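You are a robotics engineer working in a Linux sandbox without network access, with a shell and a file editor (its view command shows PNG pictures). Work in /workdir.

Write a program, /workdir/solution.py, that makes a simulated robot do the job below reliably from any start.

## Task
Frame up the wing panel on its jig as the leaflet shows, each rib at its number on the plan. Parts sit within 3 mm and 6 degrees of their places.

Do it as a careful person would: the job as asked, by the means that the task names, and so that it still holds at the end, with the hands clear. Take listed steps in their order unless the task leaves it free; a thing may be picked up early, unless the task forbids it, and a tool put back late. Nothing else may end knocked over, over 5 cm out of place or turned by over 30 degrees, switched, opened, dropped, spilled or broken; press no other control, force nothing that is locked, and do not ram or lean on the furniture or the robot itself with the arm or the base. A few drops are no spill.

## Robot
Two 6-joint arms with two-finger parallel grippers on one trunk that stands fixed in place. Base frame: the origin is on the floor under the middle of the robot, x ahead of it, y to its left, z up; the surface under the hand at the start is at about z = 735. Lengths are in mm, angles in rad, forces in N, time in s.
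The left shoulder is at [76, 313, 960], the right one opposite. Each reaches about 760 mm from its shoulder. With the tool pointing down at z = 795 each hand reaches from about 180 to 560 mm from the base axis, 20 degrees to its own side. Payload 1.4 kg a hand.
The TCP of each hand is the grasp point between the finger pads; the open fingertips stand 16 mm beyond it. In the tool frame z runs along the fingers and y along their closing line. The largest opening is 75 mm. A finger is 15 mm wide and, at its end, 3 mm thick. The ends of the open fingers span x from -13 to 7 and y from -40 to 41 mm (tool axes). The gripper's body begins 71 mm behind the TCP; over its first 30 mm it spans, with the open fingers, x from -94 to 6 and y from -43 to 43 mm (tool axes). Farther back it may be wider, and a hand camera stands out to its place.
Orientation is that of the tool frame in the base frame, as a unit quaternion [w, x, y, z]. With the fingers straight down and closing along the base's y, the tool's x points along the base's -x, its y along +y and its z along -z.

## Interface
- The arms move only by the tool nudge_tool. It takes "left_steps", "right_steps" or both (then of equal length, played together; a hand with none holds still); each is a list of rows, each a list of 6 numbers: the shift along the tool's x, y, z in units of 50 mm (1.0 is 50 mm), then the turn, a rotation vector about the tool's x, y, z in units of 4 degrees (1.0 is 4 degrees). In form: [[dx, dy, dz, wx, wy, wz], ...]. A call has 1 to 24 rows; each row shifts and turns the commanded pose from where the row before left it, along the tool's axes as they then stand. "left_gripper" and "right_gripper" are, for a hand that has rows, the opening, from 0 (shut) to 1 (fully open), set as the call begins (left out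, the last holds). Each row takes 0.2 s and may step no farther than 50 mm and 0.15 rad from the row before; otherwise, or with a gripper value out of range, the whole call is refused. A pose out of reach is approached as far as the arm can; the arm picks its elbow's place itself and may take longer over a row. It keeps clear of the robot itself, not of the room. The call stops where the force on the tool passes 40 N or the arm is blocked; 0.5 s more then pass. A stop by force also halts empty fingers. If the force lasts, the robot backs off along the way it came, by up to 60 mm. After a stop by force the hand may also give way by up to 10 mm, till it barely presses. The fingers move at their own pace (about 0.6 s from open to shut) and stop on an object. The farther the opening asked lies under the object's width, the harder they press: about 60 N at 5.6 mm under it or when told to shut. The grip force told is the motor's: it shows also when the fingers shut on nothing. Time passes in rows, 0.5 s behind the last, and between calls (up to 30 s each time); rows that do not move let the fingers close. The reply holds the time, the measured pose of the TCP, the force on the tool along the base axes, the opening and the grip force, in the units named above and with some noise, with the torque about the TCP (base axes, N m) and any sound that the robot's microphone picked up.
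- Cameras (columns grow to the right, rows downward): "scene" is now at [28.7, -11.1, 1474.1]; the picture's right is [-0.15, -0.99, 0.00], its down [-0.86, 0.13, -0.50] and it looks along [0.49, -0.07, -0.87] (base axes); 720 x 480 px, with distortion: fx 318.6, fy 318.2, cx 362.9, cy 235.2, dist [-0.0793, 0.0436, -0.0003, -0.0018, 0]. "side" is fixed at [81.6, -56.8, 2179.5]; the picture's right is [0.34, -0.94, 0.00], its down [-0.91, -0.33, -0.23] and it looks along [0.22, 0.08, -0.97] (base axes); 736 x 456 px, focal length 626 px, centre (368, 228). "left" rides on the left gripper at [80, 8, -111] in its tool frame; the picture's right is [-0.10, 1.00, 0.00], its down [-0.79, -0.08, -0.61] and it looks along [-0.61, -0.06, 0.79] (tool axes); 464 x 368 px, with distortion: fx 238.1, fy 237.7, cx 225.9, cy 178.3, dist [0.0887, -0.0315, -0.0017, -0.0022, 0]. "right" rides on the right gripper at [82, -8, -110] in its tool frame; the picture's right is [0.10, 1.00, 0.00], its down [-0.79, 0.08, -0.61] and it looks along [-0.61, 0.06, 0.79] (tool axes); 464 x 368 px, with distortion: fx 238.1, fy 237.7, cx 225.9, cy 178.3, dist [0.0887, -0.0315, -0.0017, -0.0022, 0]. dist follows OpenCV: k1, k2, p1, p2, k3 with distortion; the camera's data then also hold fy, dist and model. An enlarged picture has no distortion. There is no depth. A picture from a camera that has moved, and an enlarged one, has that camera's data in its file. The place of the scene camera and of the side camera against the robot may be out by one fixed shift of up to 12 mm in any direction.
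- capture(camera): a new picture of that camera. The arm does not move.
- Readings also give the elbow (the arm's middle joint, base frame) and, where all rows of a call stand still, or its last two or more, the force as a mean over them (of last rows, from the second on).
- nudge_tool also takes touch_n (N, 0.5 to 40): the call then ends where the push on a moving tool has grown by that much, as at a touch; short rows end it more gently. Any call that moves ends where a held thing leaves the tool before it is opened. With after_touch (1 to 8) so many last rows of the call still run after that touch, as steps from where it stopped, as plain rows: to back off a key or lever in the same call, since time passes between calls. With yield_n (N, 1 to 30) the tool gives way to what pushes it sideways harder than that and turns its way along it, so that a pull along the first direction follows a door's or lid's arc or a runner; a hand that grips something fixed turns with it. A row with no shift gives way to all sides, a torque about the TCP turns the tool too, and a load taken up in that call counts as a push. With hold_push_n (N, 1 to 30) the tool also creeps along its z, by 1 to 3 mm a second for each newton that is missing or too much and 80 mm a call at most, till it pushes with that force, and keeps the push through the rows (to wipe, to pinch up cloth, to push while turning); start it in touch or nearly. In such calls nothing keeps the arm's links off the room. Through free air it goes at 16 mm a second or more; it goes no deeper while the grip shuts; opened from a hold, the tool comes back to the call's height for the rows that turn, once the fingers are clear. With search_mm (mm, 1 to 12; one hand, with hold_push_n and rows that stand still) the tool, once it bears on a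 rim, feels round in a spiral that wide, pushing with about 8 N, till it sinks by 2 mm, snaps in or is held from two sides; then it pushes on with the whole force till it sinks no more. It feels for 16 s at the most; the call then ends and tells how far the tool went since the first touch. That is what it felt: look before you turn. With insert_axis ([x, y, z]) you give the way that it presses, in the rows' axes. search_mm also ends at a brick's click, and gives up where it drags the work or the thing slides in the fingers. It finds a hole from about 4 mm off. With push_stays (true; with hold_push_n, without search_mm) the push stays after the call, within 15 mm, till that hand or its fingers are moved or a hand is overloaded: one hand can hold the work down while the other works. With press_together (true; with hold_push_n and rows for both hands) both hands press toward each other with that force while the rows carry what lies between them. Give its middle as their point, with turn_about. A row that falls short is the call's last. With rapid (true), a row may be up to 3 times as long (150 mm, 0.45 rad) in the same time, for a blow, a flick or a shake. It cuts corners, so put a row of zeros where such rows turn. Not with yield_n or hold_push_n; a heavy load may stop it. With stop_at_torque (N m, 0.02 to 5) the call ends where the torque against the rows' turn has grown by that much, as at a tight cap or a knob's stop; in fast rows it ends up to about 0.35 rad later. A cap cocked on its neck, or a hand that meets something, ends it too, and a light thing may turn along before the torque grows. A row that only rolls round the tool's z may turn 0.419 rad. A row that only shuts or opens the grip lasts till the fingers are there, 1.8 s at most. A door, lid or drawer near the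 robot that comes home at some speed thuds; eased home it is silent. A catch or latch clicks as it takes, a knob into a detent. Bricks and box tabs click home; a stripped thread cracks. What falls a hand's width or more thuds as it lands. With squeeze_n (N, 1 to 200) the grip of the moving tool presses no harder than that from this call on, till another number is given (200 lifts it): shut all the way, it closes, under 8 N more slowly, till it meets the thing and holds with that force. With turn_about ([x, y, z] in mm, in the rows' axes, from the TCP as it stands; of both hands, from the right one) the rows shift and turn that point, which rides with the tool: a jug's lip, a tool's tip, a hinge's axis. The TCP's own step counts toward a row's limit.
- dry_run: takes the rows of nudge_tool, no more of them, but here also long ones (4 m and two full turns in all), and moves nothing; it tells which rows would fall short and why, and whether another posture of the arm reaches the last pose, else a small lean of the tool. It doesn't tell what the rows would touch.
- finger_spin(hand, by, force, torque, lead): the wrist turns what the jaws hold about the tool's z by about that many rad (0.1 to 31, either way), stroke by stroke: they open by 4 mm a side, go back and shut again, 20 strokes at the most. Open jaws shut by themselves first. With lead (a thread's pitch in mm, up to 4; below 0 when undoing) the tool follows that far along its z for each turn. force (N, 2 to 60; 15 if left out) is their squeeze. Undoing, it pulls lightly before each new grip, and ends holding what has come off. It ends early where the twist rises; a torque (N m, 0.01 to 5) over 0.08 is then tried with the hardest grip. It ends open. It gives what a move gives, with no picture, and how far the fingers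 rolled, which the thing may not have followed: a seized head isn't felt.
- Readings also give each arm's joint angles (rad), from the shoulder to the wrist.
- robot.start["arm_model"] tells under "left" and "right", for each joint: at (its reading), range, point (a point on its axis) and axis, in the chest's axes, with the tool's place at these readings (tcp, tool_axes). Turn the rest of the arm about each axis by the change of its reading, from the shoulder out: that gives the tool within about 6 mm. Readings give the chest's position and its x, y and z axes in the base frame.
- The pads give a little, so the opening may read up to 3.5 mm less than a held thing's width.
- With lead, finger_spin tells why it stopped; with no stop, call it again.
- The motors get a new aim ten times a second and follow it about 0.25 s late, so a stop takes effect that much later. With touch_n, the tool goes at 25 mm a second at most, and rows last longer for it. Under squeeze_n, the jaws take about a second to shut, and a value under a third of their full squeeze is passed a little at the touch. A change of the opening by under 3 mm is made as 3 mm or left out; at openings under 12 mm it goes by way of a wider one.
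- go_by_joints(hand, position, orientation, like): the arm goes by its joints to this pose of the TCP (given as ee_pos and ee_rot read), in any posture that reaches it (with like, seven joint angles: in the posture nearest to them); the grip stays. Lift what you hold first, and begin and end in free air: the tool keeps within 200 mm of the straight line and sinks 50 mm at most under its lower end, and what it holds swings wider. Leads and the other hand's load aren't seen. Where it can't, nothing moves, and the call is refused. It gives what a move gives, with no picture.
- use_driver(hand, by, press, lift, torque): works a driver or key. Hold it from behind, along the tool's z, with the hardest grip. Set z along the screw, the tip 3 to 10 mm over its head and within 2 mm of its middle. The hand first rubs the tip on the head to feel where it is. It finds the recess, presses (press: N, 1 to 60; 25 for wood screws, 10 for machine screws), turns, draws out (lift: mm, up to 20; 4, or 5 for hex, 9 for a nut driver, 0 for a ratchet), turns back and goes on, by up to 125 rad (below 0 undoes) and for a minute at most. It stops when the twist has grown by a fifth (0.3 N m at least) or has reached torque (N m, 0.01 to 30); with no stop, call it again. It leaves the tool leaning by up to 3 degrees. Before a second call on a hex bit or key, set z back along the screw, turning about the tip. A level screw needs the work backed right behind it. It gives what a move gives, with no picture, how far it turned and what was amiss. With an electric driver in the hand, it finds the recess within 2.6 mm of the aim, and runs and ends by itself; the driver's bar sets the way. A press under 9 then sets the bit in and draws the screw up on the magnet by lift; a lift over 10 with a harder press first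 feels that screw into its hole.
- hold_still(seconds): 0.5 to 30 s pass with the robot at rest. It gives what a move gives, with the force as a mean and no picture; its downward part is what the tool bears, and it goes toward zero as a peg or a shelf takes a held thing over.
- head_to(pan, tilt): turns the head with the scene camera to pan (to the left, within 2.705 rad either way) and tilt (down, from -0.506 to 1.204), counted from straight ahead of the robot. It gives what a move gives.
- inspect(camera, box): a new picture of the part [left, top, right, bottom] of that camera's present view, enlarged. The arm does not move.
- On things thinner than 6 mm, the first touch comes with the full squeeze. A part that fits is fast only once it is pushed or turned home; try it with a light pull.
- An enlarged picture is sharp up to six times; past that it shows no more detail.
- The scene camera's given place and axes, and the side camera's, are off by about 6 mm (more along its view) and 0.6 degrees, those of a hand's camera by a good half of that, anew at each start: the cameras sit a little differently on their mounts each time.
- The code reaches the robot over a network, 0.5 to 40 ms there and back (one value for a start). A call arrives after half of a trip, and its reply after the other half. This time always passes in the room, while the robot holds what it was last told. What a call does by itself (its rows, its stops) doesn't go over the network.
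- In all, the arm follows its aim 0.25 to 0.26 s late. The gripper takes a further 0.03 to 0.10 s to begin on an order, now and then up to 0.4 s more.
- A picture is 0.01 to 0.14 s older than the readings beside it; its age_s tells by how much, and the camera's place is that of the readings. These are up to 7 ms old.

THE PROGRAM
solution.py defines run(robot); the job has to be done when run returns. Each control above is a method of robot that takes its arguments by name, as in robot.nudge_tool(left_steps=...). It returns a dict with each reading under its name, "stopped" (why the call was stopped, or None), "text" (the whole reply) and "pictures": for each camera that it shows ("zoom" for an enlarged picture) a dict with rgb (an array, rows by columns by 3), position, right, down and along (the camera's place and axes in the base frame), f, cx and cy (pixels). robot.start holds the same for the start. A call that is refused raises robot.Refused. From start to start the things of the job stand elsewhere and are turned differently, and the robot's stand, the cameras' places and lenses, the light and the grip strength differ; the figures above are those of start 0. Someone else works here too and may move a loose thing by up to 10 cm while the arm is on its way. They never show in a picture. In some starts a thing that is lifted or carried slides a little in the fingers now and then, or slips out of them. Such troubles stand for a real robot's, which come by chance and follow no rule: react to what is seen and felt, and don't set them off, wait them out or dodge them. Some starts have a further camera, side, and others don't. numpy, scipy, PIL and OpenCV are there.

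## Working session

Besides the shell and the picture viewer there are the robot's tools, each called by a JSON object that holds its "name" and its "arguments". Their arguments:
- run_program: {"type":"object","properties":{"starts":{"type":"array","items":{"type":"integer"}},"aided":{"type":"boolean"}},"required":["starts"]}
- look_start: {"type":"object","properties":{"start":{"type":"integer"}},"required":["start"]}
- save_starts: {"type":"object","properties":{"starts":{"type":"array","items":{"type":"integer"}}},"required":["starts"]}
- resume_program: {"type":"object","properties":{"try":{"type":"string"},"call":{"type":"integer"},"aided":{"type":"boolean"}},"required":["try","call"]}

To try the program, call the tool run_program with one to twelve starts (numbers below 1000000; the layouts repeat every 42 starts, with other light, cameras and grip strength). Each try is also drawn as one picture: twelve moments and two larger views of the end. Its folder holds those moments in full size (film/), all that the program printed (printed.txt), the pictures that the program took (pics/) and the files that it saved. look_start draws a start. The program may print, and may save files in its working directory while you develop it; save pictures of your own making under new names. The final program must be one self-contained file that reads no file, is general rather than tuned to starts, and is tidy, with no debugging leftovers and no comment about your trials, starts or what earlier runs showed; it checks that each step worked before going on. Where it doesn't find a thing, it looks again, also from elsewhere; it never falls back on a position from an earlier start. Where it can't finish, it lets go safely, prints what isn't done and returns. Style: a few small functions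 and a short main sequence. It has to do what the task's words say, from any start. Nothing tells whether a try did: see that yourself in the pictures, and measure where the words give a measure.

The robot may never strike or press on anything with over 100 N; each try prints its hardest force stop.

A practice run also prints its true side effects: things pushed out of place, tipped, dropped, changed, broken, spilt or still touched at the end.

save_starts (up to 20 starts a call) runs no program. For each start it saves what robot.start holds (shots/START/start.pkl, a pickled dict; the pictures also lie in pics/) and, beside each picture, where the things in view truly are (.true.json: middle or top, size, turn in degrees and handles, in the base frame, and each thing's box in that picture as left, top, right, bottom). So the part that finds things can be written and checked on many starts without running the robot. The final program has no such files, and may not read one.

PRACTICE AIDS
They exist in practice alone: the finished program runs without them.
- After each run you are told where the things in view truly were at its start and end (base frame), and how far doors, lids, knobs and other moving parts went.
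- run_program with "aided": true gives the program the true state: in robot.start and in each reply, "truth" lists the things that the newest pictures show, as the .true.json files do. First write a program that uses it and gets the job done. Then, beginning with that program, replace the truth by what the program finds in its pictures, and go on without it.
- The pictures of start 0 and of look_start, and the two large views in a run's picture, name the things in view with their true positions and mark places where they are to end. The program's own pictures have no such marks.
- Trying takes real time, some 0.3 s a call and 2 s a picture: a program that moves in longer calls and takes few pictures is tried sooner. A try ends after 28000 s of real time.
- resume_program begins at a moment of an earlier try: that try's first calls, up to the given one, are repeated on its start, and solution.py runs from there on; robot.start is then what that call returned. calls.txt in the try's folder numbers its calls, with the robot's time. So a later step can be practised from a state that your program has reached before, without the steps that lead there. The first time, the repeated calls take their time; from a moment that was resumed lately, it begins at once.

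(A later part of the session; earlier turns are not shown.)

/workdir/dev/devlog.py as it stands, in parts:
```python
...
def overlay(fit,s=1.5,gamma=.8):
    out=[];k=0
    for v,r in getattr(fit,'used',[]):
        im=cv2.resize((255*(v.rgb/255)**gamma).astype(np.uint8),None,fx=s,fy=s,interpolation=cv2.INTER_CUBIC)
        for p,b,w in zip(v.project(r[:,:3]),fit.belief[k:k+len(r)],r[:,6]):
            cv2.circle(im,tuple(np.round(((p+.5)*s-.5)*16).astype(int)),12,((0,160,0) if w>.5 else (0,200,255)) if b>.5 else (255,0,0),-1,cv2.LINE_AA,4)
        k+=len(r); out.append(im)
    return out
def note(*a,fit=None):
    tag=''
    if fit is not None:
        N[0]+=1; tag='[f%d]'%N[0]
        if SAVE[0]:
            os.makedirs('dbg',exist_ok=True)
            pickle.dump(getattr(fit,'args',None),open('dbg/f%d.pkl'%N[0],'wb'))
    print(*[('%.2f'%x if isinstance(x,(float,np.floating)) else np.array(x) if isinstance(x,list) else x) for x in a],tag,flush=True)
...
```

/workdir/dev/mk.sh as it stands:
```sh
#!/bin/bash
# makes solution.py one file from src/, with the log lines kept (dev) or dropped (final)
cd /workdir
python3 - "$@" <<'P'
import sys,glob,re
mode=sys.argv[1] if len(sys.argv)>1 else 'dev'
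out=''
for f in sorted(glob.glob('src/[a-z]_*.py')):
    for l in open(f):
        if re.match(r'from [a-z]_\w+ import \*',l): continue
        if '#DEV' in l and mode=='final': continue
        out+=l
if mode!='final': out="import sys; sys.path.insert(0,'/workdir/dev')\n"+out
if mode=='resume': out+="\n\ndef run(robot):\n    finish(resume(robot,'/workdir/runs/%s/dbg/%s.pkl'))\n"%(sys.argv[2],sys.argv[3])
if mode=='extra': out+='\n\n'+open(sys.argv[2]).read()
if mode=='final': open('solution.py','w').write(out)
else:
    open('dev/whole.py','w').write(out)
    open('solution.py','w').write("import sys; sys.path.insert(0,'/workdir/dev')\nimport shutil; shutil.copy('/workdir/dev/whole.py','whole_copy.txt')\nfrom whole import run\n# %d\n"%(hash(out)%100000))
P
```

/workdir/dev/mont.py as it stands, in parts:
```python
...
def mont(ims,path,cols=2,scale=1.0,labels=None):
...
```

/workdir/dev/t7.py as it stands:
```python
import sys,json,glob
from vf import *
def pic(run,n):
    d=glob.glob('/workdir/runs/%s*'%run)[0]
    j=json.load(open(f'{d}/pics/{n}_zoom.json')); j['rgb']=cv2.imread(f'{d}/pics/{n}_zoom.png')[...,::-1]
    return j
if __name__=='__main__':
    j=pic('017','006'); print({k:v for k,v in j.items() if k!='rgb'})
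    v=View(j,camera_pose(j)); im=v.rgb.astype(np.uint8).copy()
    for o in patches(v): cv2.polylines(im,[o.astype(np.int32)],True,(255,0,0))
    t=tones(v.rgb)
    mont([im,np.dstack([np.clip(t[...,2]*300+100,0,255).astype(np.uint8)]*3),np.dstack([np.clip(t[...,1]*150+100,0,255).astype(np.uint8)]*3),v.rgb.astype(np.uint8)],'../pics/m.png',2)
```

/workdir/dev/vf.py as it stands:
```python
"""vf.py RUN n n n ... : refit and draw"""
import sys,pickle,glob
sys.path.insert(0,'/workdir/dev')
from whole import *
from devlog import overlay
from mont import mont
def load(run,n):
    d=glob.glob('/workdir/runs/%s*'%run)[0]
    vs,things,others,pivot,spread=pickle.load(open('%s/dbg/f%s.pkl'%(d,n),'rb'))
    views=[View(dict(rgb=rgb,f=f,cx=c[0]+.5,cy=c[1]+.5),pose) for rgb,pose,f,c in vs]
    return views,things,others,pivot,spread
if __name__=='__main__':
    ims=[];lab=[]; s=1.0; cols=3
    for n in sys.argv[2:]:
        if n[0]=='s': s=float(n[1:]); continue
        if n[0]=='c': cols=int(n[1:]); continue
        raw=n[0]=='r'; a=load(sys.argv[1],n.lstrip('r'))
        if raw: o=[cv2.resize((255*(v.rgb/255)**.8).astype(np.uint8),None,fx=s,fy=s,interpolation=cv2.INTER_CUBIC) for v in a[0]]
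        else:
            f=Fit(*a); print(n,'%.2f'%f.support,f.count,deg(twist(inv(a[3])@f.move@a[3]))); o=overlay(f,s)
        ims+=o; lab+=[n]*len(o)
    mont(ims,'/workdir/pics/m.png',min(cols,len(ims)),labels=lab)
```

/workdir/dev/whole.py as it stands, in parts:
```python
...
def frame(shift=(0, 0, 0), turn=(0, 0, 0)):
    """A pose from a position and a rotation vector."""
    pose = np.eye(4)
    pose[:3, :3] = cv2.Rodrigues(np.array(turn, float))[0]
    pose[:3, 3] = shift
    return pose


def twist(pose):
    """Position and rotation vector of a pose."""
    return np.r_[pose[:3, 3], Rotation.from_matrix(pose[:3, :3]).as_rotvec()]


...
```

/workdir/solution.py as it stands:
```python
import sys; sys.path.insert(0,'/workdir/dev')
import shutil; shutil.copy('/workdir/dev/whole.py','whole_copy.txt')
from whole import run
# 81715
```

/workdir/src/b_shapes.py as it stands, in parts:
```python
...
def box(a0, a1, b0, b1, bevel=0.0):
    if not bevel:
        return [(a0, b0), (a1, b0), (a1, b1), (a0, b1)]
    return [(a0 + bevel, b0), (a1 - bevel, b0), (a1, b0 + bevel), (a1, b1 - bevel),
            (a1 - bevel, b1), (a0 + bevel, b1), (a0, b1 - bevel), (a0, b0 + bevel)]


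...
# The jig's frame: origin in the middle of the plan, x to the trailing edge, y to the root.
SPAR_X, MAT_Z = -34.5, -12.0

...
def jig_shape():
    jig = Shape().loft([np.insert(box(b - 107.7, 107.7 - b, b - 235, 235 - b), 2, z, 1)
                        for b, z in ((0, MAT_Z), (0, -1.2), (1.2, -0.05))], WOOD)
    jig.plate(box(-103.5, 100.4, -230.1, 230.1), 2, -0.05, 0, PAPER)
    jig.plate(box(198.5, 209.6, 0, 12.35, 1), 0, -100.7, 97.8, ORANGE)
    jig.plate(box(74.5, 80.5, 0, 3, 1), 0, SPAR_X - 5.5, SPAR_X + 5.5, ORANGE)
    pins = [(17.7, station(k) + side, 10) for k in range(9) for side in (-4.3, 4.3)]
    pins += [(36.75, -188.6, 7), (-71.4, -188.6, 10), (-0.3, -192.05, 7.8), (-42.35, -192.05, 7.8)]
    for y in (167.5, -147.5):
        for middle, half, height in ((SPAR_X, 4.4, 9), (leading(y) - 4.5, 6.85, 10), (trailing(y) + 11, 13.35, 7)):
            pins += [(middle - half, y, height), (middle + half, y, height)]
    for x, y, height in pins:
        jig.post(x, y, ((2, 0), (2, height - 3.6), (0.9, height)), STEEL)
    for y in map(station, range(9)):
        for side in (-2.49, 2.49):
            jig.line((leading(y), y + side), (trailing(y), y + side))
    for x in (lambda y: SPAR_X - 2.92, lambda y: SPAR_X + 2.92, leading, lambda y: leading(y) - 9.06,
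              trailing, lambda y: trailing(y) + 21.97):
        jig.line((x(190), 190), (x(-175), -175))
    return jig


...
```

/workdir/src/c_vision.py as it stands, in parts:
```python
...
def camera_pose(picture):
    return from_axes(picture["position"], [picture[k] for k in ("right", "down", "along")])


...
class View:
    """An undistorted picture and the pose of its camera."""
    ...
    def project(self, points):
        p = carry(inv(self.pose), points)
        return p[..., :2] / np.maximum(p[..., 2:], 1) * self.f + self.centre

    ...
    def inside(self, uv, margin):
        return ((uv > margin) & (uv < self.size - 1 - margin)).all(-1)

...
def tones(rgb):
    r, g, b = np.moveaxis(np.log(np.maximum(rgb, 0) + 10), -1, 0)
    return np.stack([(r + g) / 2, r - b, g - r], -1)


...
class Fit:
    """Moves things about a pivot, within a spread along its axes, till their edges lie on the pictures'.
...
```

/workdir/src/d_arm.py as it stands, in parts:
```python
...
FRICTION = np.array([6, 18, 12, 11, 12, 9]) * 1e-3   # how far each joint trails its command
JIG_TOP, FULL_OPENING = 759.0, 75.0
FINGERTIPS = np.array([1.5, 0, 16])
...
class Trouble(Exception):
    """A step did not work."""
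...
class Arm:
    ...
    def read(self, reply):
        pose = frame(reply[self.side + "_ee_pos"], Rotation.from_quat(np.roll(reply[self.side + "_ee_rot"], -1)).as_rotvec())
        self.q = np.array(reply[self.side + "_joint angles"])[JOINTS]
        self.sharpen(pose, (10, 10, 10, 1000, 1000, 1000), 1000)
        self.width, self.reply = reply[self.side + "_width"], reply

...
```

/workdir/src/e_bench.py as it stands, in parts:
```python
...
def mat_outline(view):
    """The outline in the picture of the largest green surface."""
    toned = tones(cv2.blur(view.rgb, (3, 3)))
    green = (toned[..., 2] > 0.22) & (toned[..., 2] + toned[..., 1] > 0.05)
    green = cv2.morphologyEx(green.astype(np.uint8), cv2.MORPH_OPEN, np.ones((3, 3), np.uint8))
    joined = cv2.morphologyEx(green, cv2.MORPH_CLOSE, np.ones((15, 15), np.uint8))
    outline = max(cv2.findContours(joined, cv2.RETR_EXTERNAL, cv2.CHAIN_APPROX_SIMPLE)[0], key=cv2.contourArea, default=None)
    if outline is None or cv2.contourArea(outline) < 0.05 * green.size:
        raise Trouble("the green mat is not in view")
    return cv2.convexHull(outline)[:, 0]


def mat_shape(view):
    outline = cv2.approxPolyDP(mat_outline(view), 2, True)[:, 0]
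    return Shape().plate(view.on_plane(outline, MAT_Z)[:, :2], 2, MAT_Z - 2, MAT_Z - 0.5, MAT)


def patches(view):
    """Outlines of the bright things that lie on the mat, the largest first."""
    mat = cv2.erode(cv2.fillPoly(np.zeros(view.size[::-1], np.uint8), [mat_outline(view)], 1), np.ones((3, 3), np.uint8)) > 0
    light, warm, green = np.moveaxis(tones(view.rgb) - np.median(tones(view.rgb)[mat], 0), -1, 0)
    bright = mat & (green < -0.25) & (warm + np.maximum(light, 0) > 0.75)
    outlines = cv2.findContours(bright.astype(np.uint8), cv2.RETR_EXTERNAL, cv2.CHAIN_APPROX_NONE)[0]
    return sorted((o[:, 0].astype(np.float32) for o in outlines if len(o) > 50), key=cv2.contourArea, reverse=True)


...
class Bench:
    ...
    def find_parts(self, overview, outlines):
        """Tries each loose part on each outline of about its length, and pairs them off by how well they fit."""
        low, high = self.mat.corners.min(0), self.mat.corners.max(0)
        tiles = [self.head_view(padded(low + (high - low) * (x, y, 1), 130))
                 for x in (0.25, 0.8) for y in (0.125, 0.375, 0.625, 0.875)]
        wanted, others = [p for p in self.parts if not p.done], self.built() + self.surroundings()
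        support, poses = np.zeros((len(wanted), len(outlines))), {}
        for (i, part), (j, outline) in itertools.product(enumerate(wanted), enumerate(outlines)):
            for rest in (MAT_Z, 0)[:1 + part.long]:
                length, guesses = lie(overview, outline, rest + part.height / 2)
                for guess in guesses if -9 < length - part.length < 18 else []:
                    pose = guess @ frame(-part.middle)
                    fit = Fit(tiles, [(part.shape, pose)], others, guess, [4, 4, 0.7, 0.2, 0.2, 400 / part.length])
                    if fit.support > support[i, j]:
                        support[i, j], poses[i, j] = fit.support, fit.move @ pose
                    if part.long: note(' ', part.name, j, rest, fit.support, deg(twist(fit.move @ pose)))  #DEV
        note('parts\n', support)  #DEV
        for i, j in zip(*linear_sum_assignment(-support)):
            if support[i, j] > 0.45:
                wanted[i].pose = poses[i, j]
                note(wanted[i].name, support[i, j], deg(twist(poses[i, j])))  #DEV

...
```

{"name": "run_program", "arguments": {"starts": [12,5], "aided": true}}

```text
start 12: the program crashed; ended at 9 s after 6 calls; force stops 0; side effects: none; picture: runs/018_start12/film.png
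truly, at the start (base frame, mm): wing jig middle [493.0, -20.0, 761.0], turned -90.0 degrees; leading edge strip middle [680.0, -14.0, 767.0], turned -93.0 degrees; trailing edge strip middle [634.0, -14.0, 762.0], turned -84.0 degrees; slotted spar web middle [359.0, -10.0, 756.0], turned -90.0 degrees; numbered rib middle [461.0, -365.0, 759.0], turned -180.0 degrees; numbered rib middle [461.0, 332.0, 759.0], turned 180.0 degrees; numbered rib middle [573.0, -362.0, 758.0], turned 180.0 degrees; numbered rib middle [573.0, 334.0, 758.0], turned 180.0 degrees; numbered rib middle [405.0, -360.0, 758.0], turned -180.0 degrees; numbered rib middle [405.0, 337.0, 757.0], turned -180.0 degrees; numbered rib middle [517.0, -357.0, 757.0], turned 180.0 degrees; numbered rib middle [517.0, 339.0, 756.0], turned 180.0 degrees; numbered rib middle [629.0, 340.0, 756.0], turned 180.0 degrees; top spar middle [327.0, -20.0, 762.0], turned -90.0 degrees; wing tip block middle [636.0, -334.0, 753.0], turned -4.0 degrees; green project board middle [505.0, -20.0, 747.0], turned -90.0 degrees
truly, at the end (base frame, mm): wing jig middle [493.0, -20.0, 761.0], turned -90.0 degrees; leading edge strip middle [680.0, -14.0, 767.0], turned -93.0 degrees; trailing edge strip middle [634.0, -14.0, 762.0], turned -84.0 degrees; slotted spar web middle [359.0, -10.0, 756.0], turned -90.0 degrees; numbered rib middle [461.0, -365.0, 759.0], turned -180.0 degrees; numbered rib middle [461.0, 332.0, 759.0], turned 180.0 degrees; numbered rib middle [573.0, -362.0, 758.0], turned 180.0 degrees; numbered rib middle [573.0, 334.0, 758.0], turned 180.0 degrees; numbered rib middle [405.0, -360.0, 758.0], turned -180.0 degrees; numbered rib middle [405.0, 337.0, 757.0], turned -180.0 degrees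; numbered rib middle [517.0, -357.0, 757.0], turned 180.0 degrees; numbered rib middle [517.0, 339.0, 756.0], turned 180.0 degrees; numbered rib middle [629.0, 340.0, 756.0], turned 180.0 degrees; top spar middle [327.0, -20.0, 762.0], turned -90.0 degrees; wing tip block middle [636.0, -334.0, 753.0], turned -4.0 degrees; carbon arm middle [249.0, 684.0, 952.0], turned 3.0 degrees
jig [0.15 0.13] [325.46 -18.15 -26.18   0.09   0.03   3.13] [f1]
Traceback (most recent call last):
  File "/workdir/dev/whole.py", line 1119, in run
    bench.survey()
    ~~~~~~~~~~~~^^
  File "/workdir/dev/whole.py", line 838, in survey
    self.find_jig(view, outlines[0])
    ~~~~~~~~~~~~~^^^^^^^^^^^^^^^^^^^
  File "/workdir/dev/whole.py", line 851, in find_jig
    raise Trouble("the jig is not found")
whole.Trouble: the jig is not found

start 5: the program ran to its end; ended at 9 s after 14 calls; force stops 0; side effects: none; picture: runs/018_start5/film.png
truly, at the start (base frame, mm): wing jig middle [393.0, 80.0, 761.0], turned -90.0 degrees; leading edge strip middle [580.0, 86.0, 767.0], turned -93.0 degrees; trailing edge strip middle [534.0, 86.0, 762.0], turned -84.0 degrees; slotted spar web middle [259.0, 90.0, 756.0], turned -90.0 degrees; numbered rib middle [361.0, -265.0, 759.0], turned -180.0 degrees; numbered rib middle [361.0, 432.0, 759.0], turned 180.0 degrees; numbered rib middle [473.0, -262.0, 758.0], turned 180.0 degrees; numbered rib middle [473.0, 434.0, 758.0], turned 180.0 degrees; numbered rib middle [305.0, -260.0, 758.0], turned -180.0 degrees; numbered rib middle [305.0, 437.0, 757.0], turned -180.0 degrees; numbered rib middle [417.0, -257.0, 757.0], turned 180.0 degrees; numbered rib middle [417.0, 439.0, 756.0], turned 180.0 degrees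; numbered rib middle [529.0, 440.0, 756.0], turned 180.0 degrees; top spar middle [227.0, 80.0, 762.0], turned -90.0 degrees; wing tip block middle [536.0, -234.0, 753.0], turned -4.0 degrees; green project board middle [405.0, 80.0, 747.0], turned -90.0 degrees
truly, at the end (base frame, mm): wing jig middle [393.0, 80.0, 761.0], turned -90.0 degrees; leading edge strip middle [580.0, 86.0, 767.0], turned -93.0 degrees; trailing edge strip middle [534.0, 86.0, 762.0], turned -84.0 degrees; slotted spar web middle [259.0, 90.0, 756.0], turned -90.0 degrees; numbered rib middle [361.0, -265.0, 759.0], turned -180.0 degrees; numbered rib middle [361.0, 432.0, 759.0], turned 180.0 degrees; numbered rib middle [473.0, -262.0, 758.0], turned 180.0 degrees; numbered rib middle [473.0, 434.0, 758.0], turned 180.0 degrees; numbered rib middle [305.0, -260.0, 758.0], turned -180.0 degrees; numbered rib middle [305.0, 437.0, 757.0], turned -180.0 degrees; numbered rib middle [417.0, -257.0, 757.0], turned 180.0 degrees; numbered rib middle [417.0, 439.0, 756.0], turned 180.0 degrees; numbered rib middle [529.0, 440.0, 756.0], turned 180.0 degrees; top spar middle [227.0, 80.0, 762.0], turned -90.0 degrees; wing tip block middle [536.0, -234.0, 753.0], turned -4.0 degrees; carbon arm middle [149.0, 784.0, 952.0], turned 3.0 degrees
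 3 -12.00 0.60 [-133.34    8.52  -10.15    0.18   -0.1    89.67] 
  top spar 3 -12.00 0.60 [-133.32    8.57  -10.28    0.08    0.18  -90.33] 
  top spar 3 0 0.70 [-137.24   10.15    1.04    0.13   -0.02   89.7 ] 
  top spar 3 0 0.68 [-137.63   10.19    1.13   -0.04    0.18  -90.15] 
  top spar 12 -12.00 0.67 [192.34  -1.53 -12.03  -0.     0.02  90.  ] 
  top spar 12 -12.00 0.68 [192.4   -1.54 -12.11  -0.02  -0.01 -90.02] 
  top spar 12 0 0.63 [182.78   0.45   0.38   0.05   0.    90.04] 
  top spar 12 0 0.67 [182.76   0.45   0.38   0.02   0.04 -89.97] 
parts
 [[0.55 0.   0.   0.44 0.   0.   0.   0.   0.   0.   0.   0.   0.89 0.  ]
 [0.9  0.   0.   0.31 0.   0.   0.   0.   0.   0.   0.   0.   0.87 0.  ]
 [0.3  0.36 0.   0.86 0.   0.   0.   0.   0.   0.   0.   0.   0.4  0.  ]
 [0.   0.   0.   0.   0.86 0.61 0.   0.   0.   0.   0.   0.   0.   0.  ]
 [0.   0.   0.   0.   0.71 0.88 0.   0.   0.   0.   0.   0.   0.   0.  ]
 [0.   0.   0.   0.   0.64 0.63 0.85 0.   0.   0.62 0.   0.   0.   0.  ]
 [0.   0.   0.   0.   0.61 0.   0.71 0.   0.   0.87 0.   0.   0.   0.  ]
 [0.   0.   0.   0.   0.   0.   0.59 0.85 0.56 0.64 0.   0.   0.   0.  ]
 [0.   0.   0.   0.   0.   0.   0.55 0.71 0.86 0.   0.   0.   0.   0.  ]
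 [0.   0.   0.   0.   0.   0.   0.   0.68 0.7  0.   0.84 0.61 0.   0.  ]
 [0.   0.   0.   0.   0.   0.   0.   0.   0.64 0.   0.68 0.86 0.   0.58]
 [0.   0.   0.28 0.   0.   0.   0.   0.   0.   0.   0.58 0.62 0.   0.86]
 [0.38 0.8  0.   0.7  0.   0.   0.   0.   0.   0.   0.   0.   0.68 0.  ]
 [0.   0.   0.89 0.   0.   0.   0.   0.   0.   0.   0.28 0.32 0.   0.29]] 
leading edge 0.89 [186.48   5.93  -2.03   0.12  -0.49 -90.18] 
trailing edge 0.90 [141.11   6.06  -2.85   0.03  -0.57 -90.25] 
spar web 0.86 [-133.55   10.    -15.96    0.06   -0.33  -90.07] 
rib W1 0.86 [ -33.18 -316.67  -12.3     0.31   -0.05  -89.95] 
rib W2 0.88 [-32.98 375.16 -12.83  -0.11  -0.26 -90.13] 
rib W3 0.85 [  78.46 -316.76  -12.49    0.31   -0.03  -89.92] 
rib W4 0.87 [ 78.49 375.   -12.57  -0.    -0.19 -90.08] 
rib W5 0.85 [ -88.87 -316.74  -12.24    0.25   -0.04  -89.97] 
rib W6 0.86 [-88.83 374.99 -12.51  -0.01  -0.16 -90.05] 
rib W7 0.84 [  22.75 -316.81  -12.5     0.33   -0.04  -89.86] 
rib W8 0.86 [ 22.86 375.14 -12.81  -0.06  -0.24 -90.06] 
rib W9 0.86 [134.09 374.93 -12.3    0.04  -0.08 -89.96] 
top spar 0.80 [-164.42   -0.24   -7.31    0.35   -0.32   90.14] 
tip block 0.89 [ 118.06 -311.62  -13.52    0.1    -0.21   86.2 ] 
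== checkpoint survey robot time 7.0 real 44 cpu 27
```

```bash
cd /workdir/dev; cat > t9.py <<'E'
from t7 import *
import os
j=pic('018_start12','006'); v=View(j,camera_pose(j)); im=v.rgb.astype(np.uint8).copy()
cv2.polylines(im,[mat_outline(v)],True,(0,0,255))
for o in patches(v): cv2.polylines(im,[o.astype(np.int32)],True,(255,0,0))
views,things,oth,pivot,spread=load('018_start5',1); f=Fit(views,things,oth,pivot,spread); J=f.move@pivot; print(f.support,deg(twist(J)))
ims=[im]+overlay(f,1)
eye=inv(J)@frame(-759*Z)
N=sorted(x[:3] for x in os.listdir('../runs/018_start5/pics') if x.endswith('zoom.png')); print(N)
T=[View(p,eye@camera_pose(p)) for p in (pic('018_start5',n) for n in N[3:])]; print([t.f for t in T])
f=Fit(T,[(jig_shape(),np.eye(4))],oth,np.eye(4),[3,3,6,1,1,.5]); print(f.support,deg(twist(f.move)),deg(f.doubt))
o=overlay(f,1); print(len(o)); ims+=o[:4]
mont(ims,'../pics/m.png',2)
E
python3 t9.py
```

```text
0.8551667662206082 [400.3   71.47 -11.03  -0.44   0.42   0.65]
['005', '006', '007', '008', '009', '010', '011', '012', '013', '014', '015']
[1475.1, 1508.1, 1497.9, 1457.8, 1795.4, 1833.5, 1822.7, 1775.9]
0.8360185819447139 [-0.07  0.    0.08 -0.02 -0.07 -0.01] [0.03 0.01 0.05 0.02 0.02 0.01]
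8
```

View /workdir/pics/m.png

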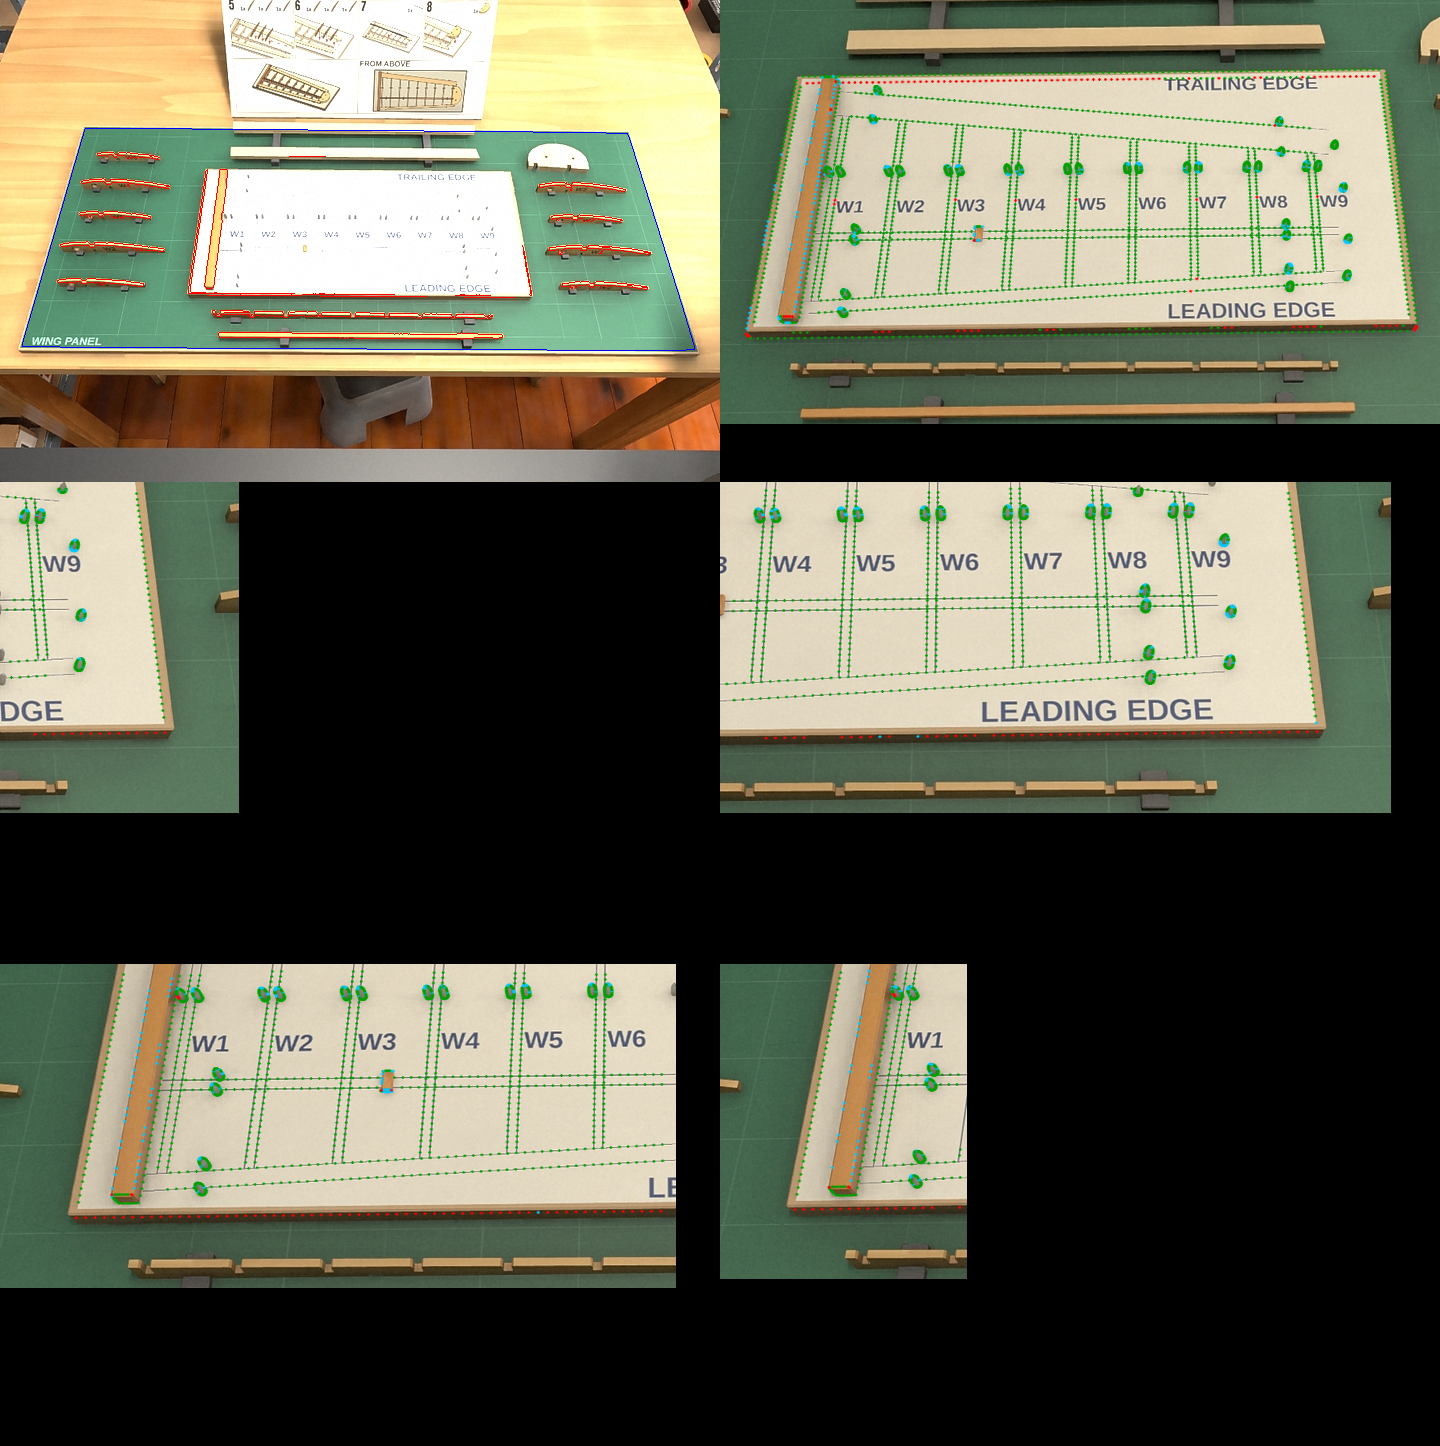

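```bash
cd /workdir; sed -i 's/SPAR_X, MAT_Z = -34.5, -12.0/SPAR_X, MAT_Z, RAIL_Z = -34.5, -16.0, -4.0/' src/b_shapes.py; sed -i 's/JIG_TOP, FULL_OPENING = 759.0/JIG_TOP, FULL_OPENING = 763.0/' src/d_arm.py; python3 - <<'E'
p='/workdir/src/e_bench.py'
s=open(p).read()
s=s.replace("for rest in (MAT_Z, 0)[:1 + part.long]","for rest in (MAT_Z, RAIL_Z)[:1 + part.long]")
a=s.index('    light, warm, green = np.move'); b=s.index('    bright = mat')
s=s[:a]+'''    toned = tones(view.rgb)
    light, warm, green = np.moveaxis(toned - np.median(toned[mat & (toned[..., 2] > 0.22)], 0), -1, 0)
'''+s[b:]
open(p,'w').write(s)
E
dev/mk.sh; cd dev; cat > t9.py <<'E'
from t7 import *
import os
j=pic('018_start12','006'); v=View(j,camera_pose(j)); im=v.rgb.astype(np.uint8).copy()
t=tones(v.rgb); print(t[300,150],t[250,370],t[152,350])
for o in patches(v): cv2.polylines(im,[o.astype(np.int32)],True,(255,0,0))
views,things,oth,pivot,spread=load('018_start5',1); f=Fit(views,things,oth,pivot,spread); J=f.move@pivot
eye=inv(J)@frame(-759*Z)
N=sorted(x[:3] for x in os.listdir('../runs/018_start5/pics') if x.endswith('zoom.png'))
T=[View(p,eye@camera_pose(p)) for p in (pic('018_start5',n) for n in N[3:])]
ims=[im]
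def strip(v,a,b,d,z):
    # mean profile across an edge on plane z
    s=np.linspace(0,1,60)[:,None,None]; o=np.arange(-8,8.01,.1)[None,:,None]
    P=np.array(a)*(1-s)+np.array(b)*s+o*np.array(d); uv=v.project(P).astype(np.float32)
    if not v.inside(uv,0).all(): return None
    p=cv2.remap(v.rgb,uv,None,cv2.INTER_CUBIC).mean(0); g=norm(gaussian_filter1d(p,2,0,order=1),axis=1)
    k=[i for i in range(1,len(g)-1) if g[i]>g[i-1] and g[i]>=g[i+1] and g[i]>.15*g.max()]
    return [(round(-8+.1*i,1),round(g[i],1)) for i in k]
H=[]
for n in (3,4,5,6,7,8,9,10,11,13,15,17,19,20,21,22):
    vs,th,ot,pv,sp=load('017',n); f=Fit(vs,th,ot,pv,sp); vs[0].pose=inv(f.move)@vs[0].pose; H.append(vs[0])
for name,a,b,d in (('far 105',(105,-60,0),(105,0,0),X),('far 105',(105,60,0),(105,120,0),X),('near -105',(-105,-60,0),(-105,0,0),X),('near -105',(-105,60,0),(-105,120,0),X),('nearfoot -107',(-107,-60,-16),(-107,0,-16),X),('root 232',(-50,232,0),(0,232,0),Y),('tip -232',(-50,-232,0),(0,-232,0),Y)):
    print(name)
    for k,v in enumerate(T+H):
        r=strip(v,a,b,d,0)
        if r: print('  ',k,r)
mont(ims,'../pics/m.png',1)
E
python3 t9.py | sed 's/np.float[0-9]*//g'
```

```text
[ 4.88 -0.21  0.46] [5.58 0.   0.  ] [5.57 0.03 0.01]
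far 105
   5 [(-0.3, (14.9)), (0.9, (4.2)), (2.0, (19.1)), (3.0, (2.9))]
   6 [(-0.3, (15.2)), (1.0, (4.3)), (2.0, (19.3))]
   8 [(-7.5, (1.0)), (0.6, (3.0))]
   9 [(-7.5, (1.0)), (0.4, (3.1)), (0.8, (3.0))]
   12 [(1.6, (6.2))]
   13 [(1.6, (6.2))]
   14 [(1.7, (6.1))]
   17 [(-3.5, (0.7)), (1.3, (3.7))]
   18 [(-7.8, (0.1)), (-6.5, (0.3)), (-4.5, (0.7)), (1.9, (0.8))]
   19 [(1.4, (11.2))]
   20 [(1.1, (4.4))]
   21 [(1.4, (12.6))]
   22 [(-0.4, (7.3)), (1.8, (11.1))]
far 105
   6 [(-0.3, (15.7)), (0.9, (3.1)), (2.0, (18.8))]
   8 [(1.5, (7.1))]
   9 [(1.5, (7.0))]
   10 [(-1.2, (2.8)), (0.7, (5.0)), (2.7, (4.6)), (4.7, (2.0))]
   11 [(-1.2, (2.8)), (0.8, (5.0)), (2.7, (4.6)), (4.8, (2.0))]
   12 [(-7.8, (0.0)), (-6.7, (0.1)), (-5.2, (0.0)), (-3.4, (0.1)), (-2.8, (0.1)), (0.0, (0.1)), (1.8, (0.0)), (3.9, (0.1)), (6.7, (0.1)), (7.6, (0.1))]
   13 [(-7.8, (0.0)), (-6.7, (0.1)), (-5.2, (0.0)), (-3.3, (0.1)), (0.1, (0.1)), (1.9, (0.0)), (3.9, (0.1)), (6.7, (0.1)), (7.6, (0.1))]
   14 [(1.9, (7.3))]
   15 [(1.5, (4.2))]
   17 [(1.2, (9.3))]
   18 [(1.3, (9.6))]
   20 [(1.3, (10.2))]
   21 [(1.4, (9.4))]
   23 [(-0.5, (8.2)), (1.7, (14.9))]
near -105
   1 [(-6.6, (5.4)), (-1.9, (21.0)), (-1.1, (3.2)), (-0.5, (5.6)), (1.5, (18.1))]
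   2 [(-6.6, (5.4)), (-1.9, (21.4)), (-0.4, (4.9)), (0.6, (3.5)), (1.6, (16.5))]
   8 [(-2.6, (0.6)), (-0.6, (2.7)), (1.6, (1.9)), (4.8, (0.9)), (5.7, (1.0)), (6.7, (1.0)), (7.6, (0.9))]
   9 [(-2.6, (0.5)), (-0.6, (2.7)), (1.6, (1.8)), (4.7, (0.9)), (5.8, (1.0)), (6.6, (1.0)), (7.6, (0.9))]
   12 [(-1.3, (8.4)), (1.5, (7.9))]
   13 [(-1.3, (8.5)), (1.5, (7.9))]
   16 [(-0.7, (6.2)), (1.3, (5.8))]
   18 [(-0.7, (13.9)), (1.7, (11.0))]
   20 [(-5.5, (2.7)), (-2.5, (4.5)), (-1.5, (16.9)), (-0.4, (5.6)), (0.5, (3.4)), (1.6, (15.2))]
   23 [(-2.2, (1.3)), (-0.8, (7.7)), (1.6, (7.9)), (3.0, (1.3))]
near -105
   2 [(-6.6, (4.0)), (-1.9, (19.1)), (-0.4, (7.4)), (1.6, (15.9))]
   8 [(-0.8, (9.8)), (1.6, (8.8))]
   9 [(-0.8, (9.8)), (1.6, (8.8))]
   16 [(-0.7, (5.3)), (1.6, (5.7))]
   18 [(-7.3, (0.1)), (-5.8, (0.1)), (-4.4, (0.0)), (-1.4, (0.1)), (1.4, (0.2)), (3.5, (0.1)), (5.0, (0.1)), (6.8, (0.1))]
   20 [(-5.4, (2.2)), (-2.7, (2.8)), (-1.4, (14.9)), (1.6, (12.1))]
   23 [(-0.7, (11.7)), (1.5, (7.1))]
nearfoot -107
   1 [(1.3, (5.4)), (6.1, (20.7)), (6.9, (3.2)), (7.6, (5.5))]
   2 [(1.3, (5.3)), (6.1, (20.9)), (7.6, (4.8))]
   8 [(-4.7, (5.1)), (-2.1, (4.2)), (1.0, (0.9)), (2.5, (1.0)), (3.3, (1.0)), (4.9, (1.1)), (6.0, (1.0)), (7.3, (1.0))]
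   9 [(-4.6, (5.0)), (-2.1, (4.1)), (1.2, (0.9)), (2.9, (1.0)), (3.5, (1.0)), (5.0, (1.1)), (6.0, (1.0)), (7.3, (1.0))]
   12 [(1.2, (7.7)), (4.3, (7.5))]
   13 [(1.2, (7.7)), (4.3, (7.5))]
   16 [(-6.7, (5.1)), (-4.3, (5.0))]
   18 [(-4.4, (13.0)), (-1.7, (10.7)), (1.2, (5.9)), (2.7, (4.3))]
   20 [(-3.0, (2.5)), (0.4, (4.2)), (1.4, (15.3)), (2.6, (5.1)), (3.6, (3.3)), (4.7, (14.3))]
   23 [(-6.6, (7.8)), (-3.9, (8.4)), (-1.0, (2.9)), (0.6, (2.3))]
root 232
   2 [(-2.0, (14.3)), (2.4, (13.5))]
   3 [(-2.0, (14.1)), (2.3, (13.8))]
   10 [(-1.9, (4.8)), (2.3, (5.9))]
   11 [(-1.9, (4.9)), (2.3, (5.9))]
   15 [(-2.0, (1.0)), (2.5, (1.1)), (4.9, (0.2)), (5.8, (0.2))]
   18 [(-3.2, (1.6)), (7.5, (0.7))]
   20 [(-1.4, (2.0)), (2.2, (5.6)), (6.2, (0.9))]
   21 [(-7.3, (4.2)), (-3.2, (2.2)), (3.7, (1.2)), (7.4, (4.2))]
   23 [(-7.8, (0.1)), (-5.0, (0.1)), (-4.6, (0.1)), (1.5, (0.1)), (7.6, (0.0))]
tip -232
   0 [(-2.8, (17.3)), (1.9, (16.3))]
   1 [(-2.9, (17.7)), (1.9, (16.5))]
   8 [(-7.5, (0.8)), (-2.4, (1.7)), (1.9, (2.0)), (6.4, (1.1))]
   9 [(-7.5, (0.8)), (-6.2, (0.7)), (-2.4, (1.7)), (2.1, (2.0)), (6.5, (1.1))]
   12 [(-1.0, (3.1))]
   13 [(-1.8, (3.0)), (-1.1, (3.1))]
   16 [(-7.2, (0.4))]
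   17 [(-2.7, (12.7)), (1.8, (9.6))]
   19 [(-2.2, (19.1)), (1.9, (12.5))]
   22 [(-4.0, (0.6)), (-2.5, (3.6)), (1.9, (3.9))]
```

```bash
cd /workdir; python3 - <<'E'
p='/workdir/src/b_shapes.py'
s=open(p).read()
s=s.replace("box(b - 107.7, 107.7 - b, b - 235, 235 - b)","box(b - 107, 107 - b, b - 235, 235 - b)").replace("((0, MAT_Z), (0, -1.2), (1.2, -0.05))","((0, MAT_Z + 1.2), (0, -1.1), (1.1, -0.05))").replace("box(-103.5, 100.4, -230.1, 230.1)","box(-103.45, 104.7, -230.05, 230.05)")
open(p,'w').write(s)
E
dev/mk.sh; cd dev; cat > t10.py <<'E'
from t7 import *
ims=[]
for d in sorted(glob.glob('../shots/*'),key=lambda x:int(x.split('/')[-1])):
    s=pickle.load(open(d+'/start.pkl','rb')); p=s['pictures']['scene']; v=View(p,camera_pose(p))
    try: o=mat_outline(v)
    except Trouble as e: print(d,e); continue
    mat=cv2.fillPoly(np.zeros(v.size[::-1],np.uint8),[o],1)>0; t=tones(v.rgb)
    med=np.median(t[mat&(t[...,2]>.22)],0); light,warm,green=np.moveaxis(t-med,-1,0); val=warm+np.maximum(light,0)
    paper=mat&(green<-.25)&(light>np.percentile(light[mat],80))
    print(d.split('/')[-1],med,'paper %.2f'%np.median(val[paper]),'g %.2f'%np.median(green[paper]),end=' | ' if len(ims)%2==0 else '\n')
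    x,y,w,h=cv2.boundingRect(o); im=np.zeros(v.rgb.shape,np.uint8); ng=mat&(green<-.25)
    im[mat]=(0,60,0); im[ng]=(0,0,255); im[ng&(val>.55)]=(255,0,0); im[ng&(val>.75)]=255
    ims.append(cv2.resize(im[y:y+h,x:x+w],(380,170),interpolation=cv2.INTER_NEAREST))
mont(ims[:36],'../pics/m.png',4)
E
python3 t10.py
```

```text
0 [ 4.43 -0.12  0.4 ] paper 1.32 g -0.41 | 1 [ 4.36 -0.17  0.38] paper 1.29 g -0.42
2 [ 4.54 -0.13  0.36] paper 1.20 g -0.41 | 3 [ 4.43 -0.15  0.39] paper 1.35 g -0.39
4 [ 4.42 -0.19  0.39] paper 1.34 g -0.40 | 5 [ 4.44 -0.07  0.36] paper 1.32 g -0.40
../shots/6 the green mat is not in view
7 [ 4.63 -0.31  0.49] paper 1.06 g -0.39 | 8 [ 4.33 -0.16  0.37] paper 1.40 g -0.43
9 [ 4.49 -0.15  0.41] paper 1.30 g -0.41 | 10 [ 4.58 -0.15  0.36] paper 1.18 g -0.36
11 [ 4.42 -0.23  0.44] paper 1.28 g -0.42 | 12 [ 4.99 -0.16  0.38] paper 0.75 g -0.38
13 [ 4.37 -0.13  0.36] paper 1.34 g -0.41 | 14 [ 4.31 -0.13  0.36] paper 1.38 g -0.40
15 [ 4.58 -0.08  0.34] paper 1.14 g -0.34 | 16 [ 4.36 -0.17  0.38] paper 1.37 g -0.40
../shots/17 the green mat is not in view
../shots/18 the green mat is not in view
19 [ 4.41 -0.16  0.38] paper 1.30 g -0.41 | 20 [ 4.47 -0.14  0.38] paper 1.29 g -0.41
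21 [ 4.49 -0.25  0.44] paper 1.27 g -0.43 | ../shots/22 the green mat is not in view
23 [ 4.4  -0.13  0.35] paper 1.26 g -0.37
../shots/24 the green mat is not in view
../shots/25 the green mat is not in view
26 [ 4.46 -0.05  0.36] paper 1.32 g -0.40 | ../shots/27 the green mat is not in view
28 [ 4.54 -0.17  0.39] paper 1.23 g -0.40
29 [ 4.37 -0.22  0.42] paper 1.35 g -0.42 | 30 [ 4.27 -0.16  0.37] paper 1.37 g -0.42
31 [ 4.42 -0.35  0.5 ] paper 1.33 g -0.42 | ../shots/32 the green mat is not in view
33 [ 4.56 -0.1   0.38] paper 1.16 g -0.41
34 [ 4.4  -0.16  0.39] paper 1.32 g -0.42 | 35 [ 4.44 -0.2   0.41] paper 1.37 g -0.43
36 [ 4.41 -0.21  0.42] paper 1.25 g -0.39 | 37 [ 4.59 -0.11  0.35] paper 1.15 g -0.36
38 [ 4.5  -0.14  0.38] paper 1.25 g -0.42 | ../shots/39 the green mat is not in view
40 [ 4.39 -0.21  0.41] paper 1.30 g -0.41
41 [ 4.56 -0.19  0.43] paper 1.20 g -0.41 | 42 [ 4.45 -0.3   0.45] paper 1.30 g -0.41
43 [ 4.44 -0.15  0.39] paper 1.27 g -0.41 | 100 [ 4.26 -0.16  0.38] paper 1.36 g -0.40
1000 [ 4.59 -0.13  0.36] paper 1.15 g -0.36 | ../shots/54321 the green mat is not in view
```

View /workdir/pics/m.png

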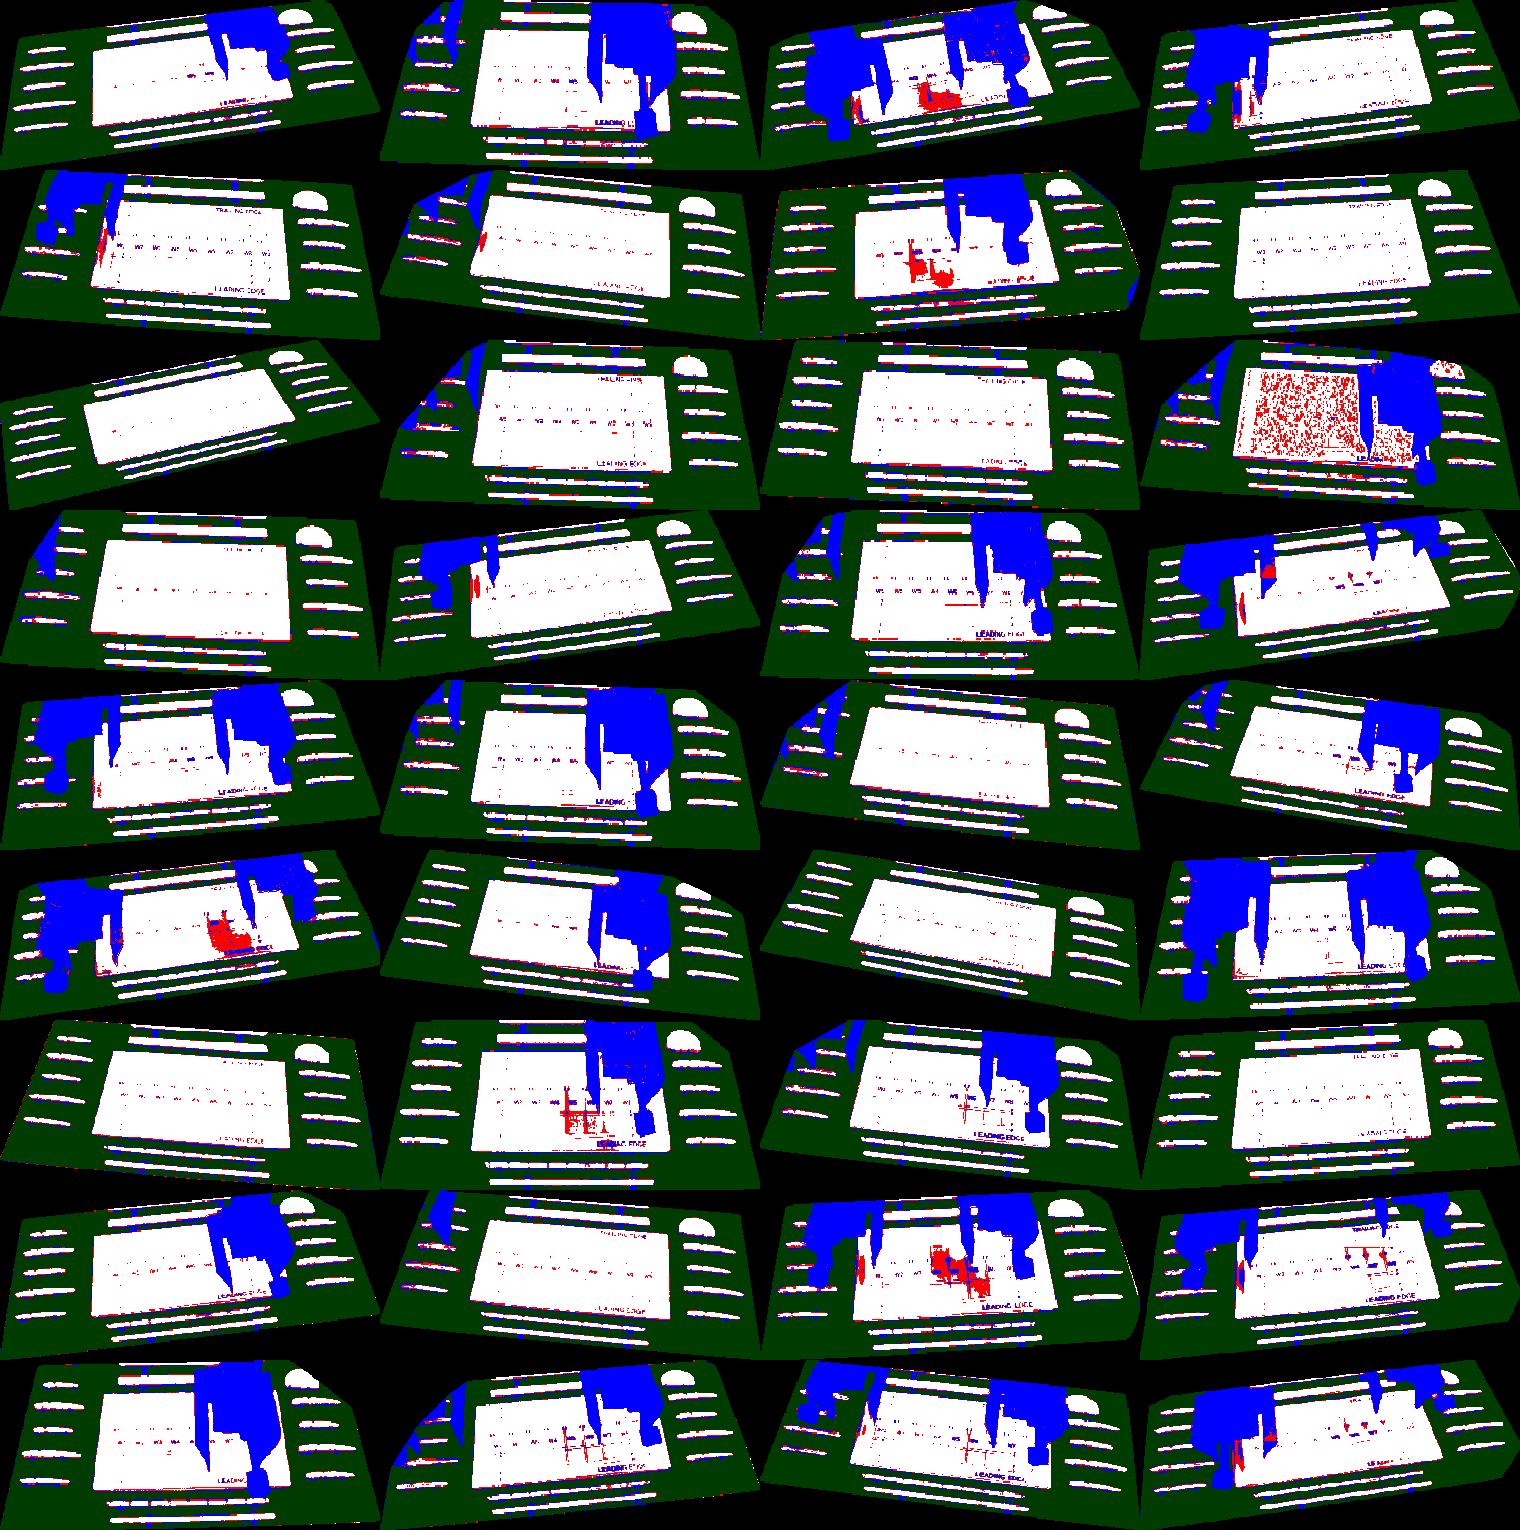

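```bash
cd /workdir; python3 - <<'E'
p='/workdir/src/e_bench.py'
s=open(p).read()
s=s.replace("(green < -0.25) & (warm + np.maximum(light, 0) > 0.75)","(green < -0.22) & (warm + np.maximum(light, 0) > 0.56)")
a=s.index('    outline = max(cv2.findC'); b=s.index('def mat_shape')
s=s[:a]+'''    hulls = [cv2.convexHull(c)[:, 0] for c in cv2.findContours(joined, cv2.RETR_EXTERNAL, cv2.CHAIN_APPROX_SIMPLE)[0]]
    if not hulls or max(map(cv2.contourArea, hulls)) < 0.05 * green.size:
        raise Trouble("the green mat is not in view")
    return max(hulls, key=cv2.contourArea)


'''+s[b:]
s=s.replace("                    if part.long: note(' ', part.name, j, rest, fit.support, deg(twist(fit.move @ pose)))  #DEV\n","")
open(p,'w').write(s)
E
dev/mk.sh
```

```text
(no output)
```

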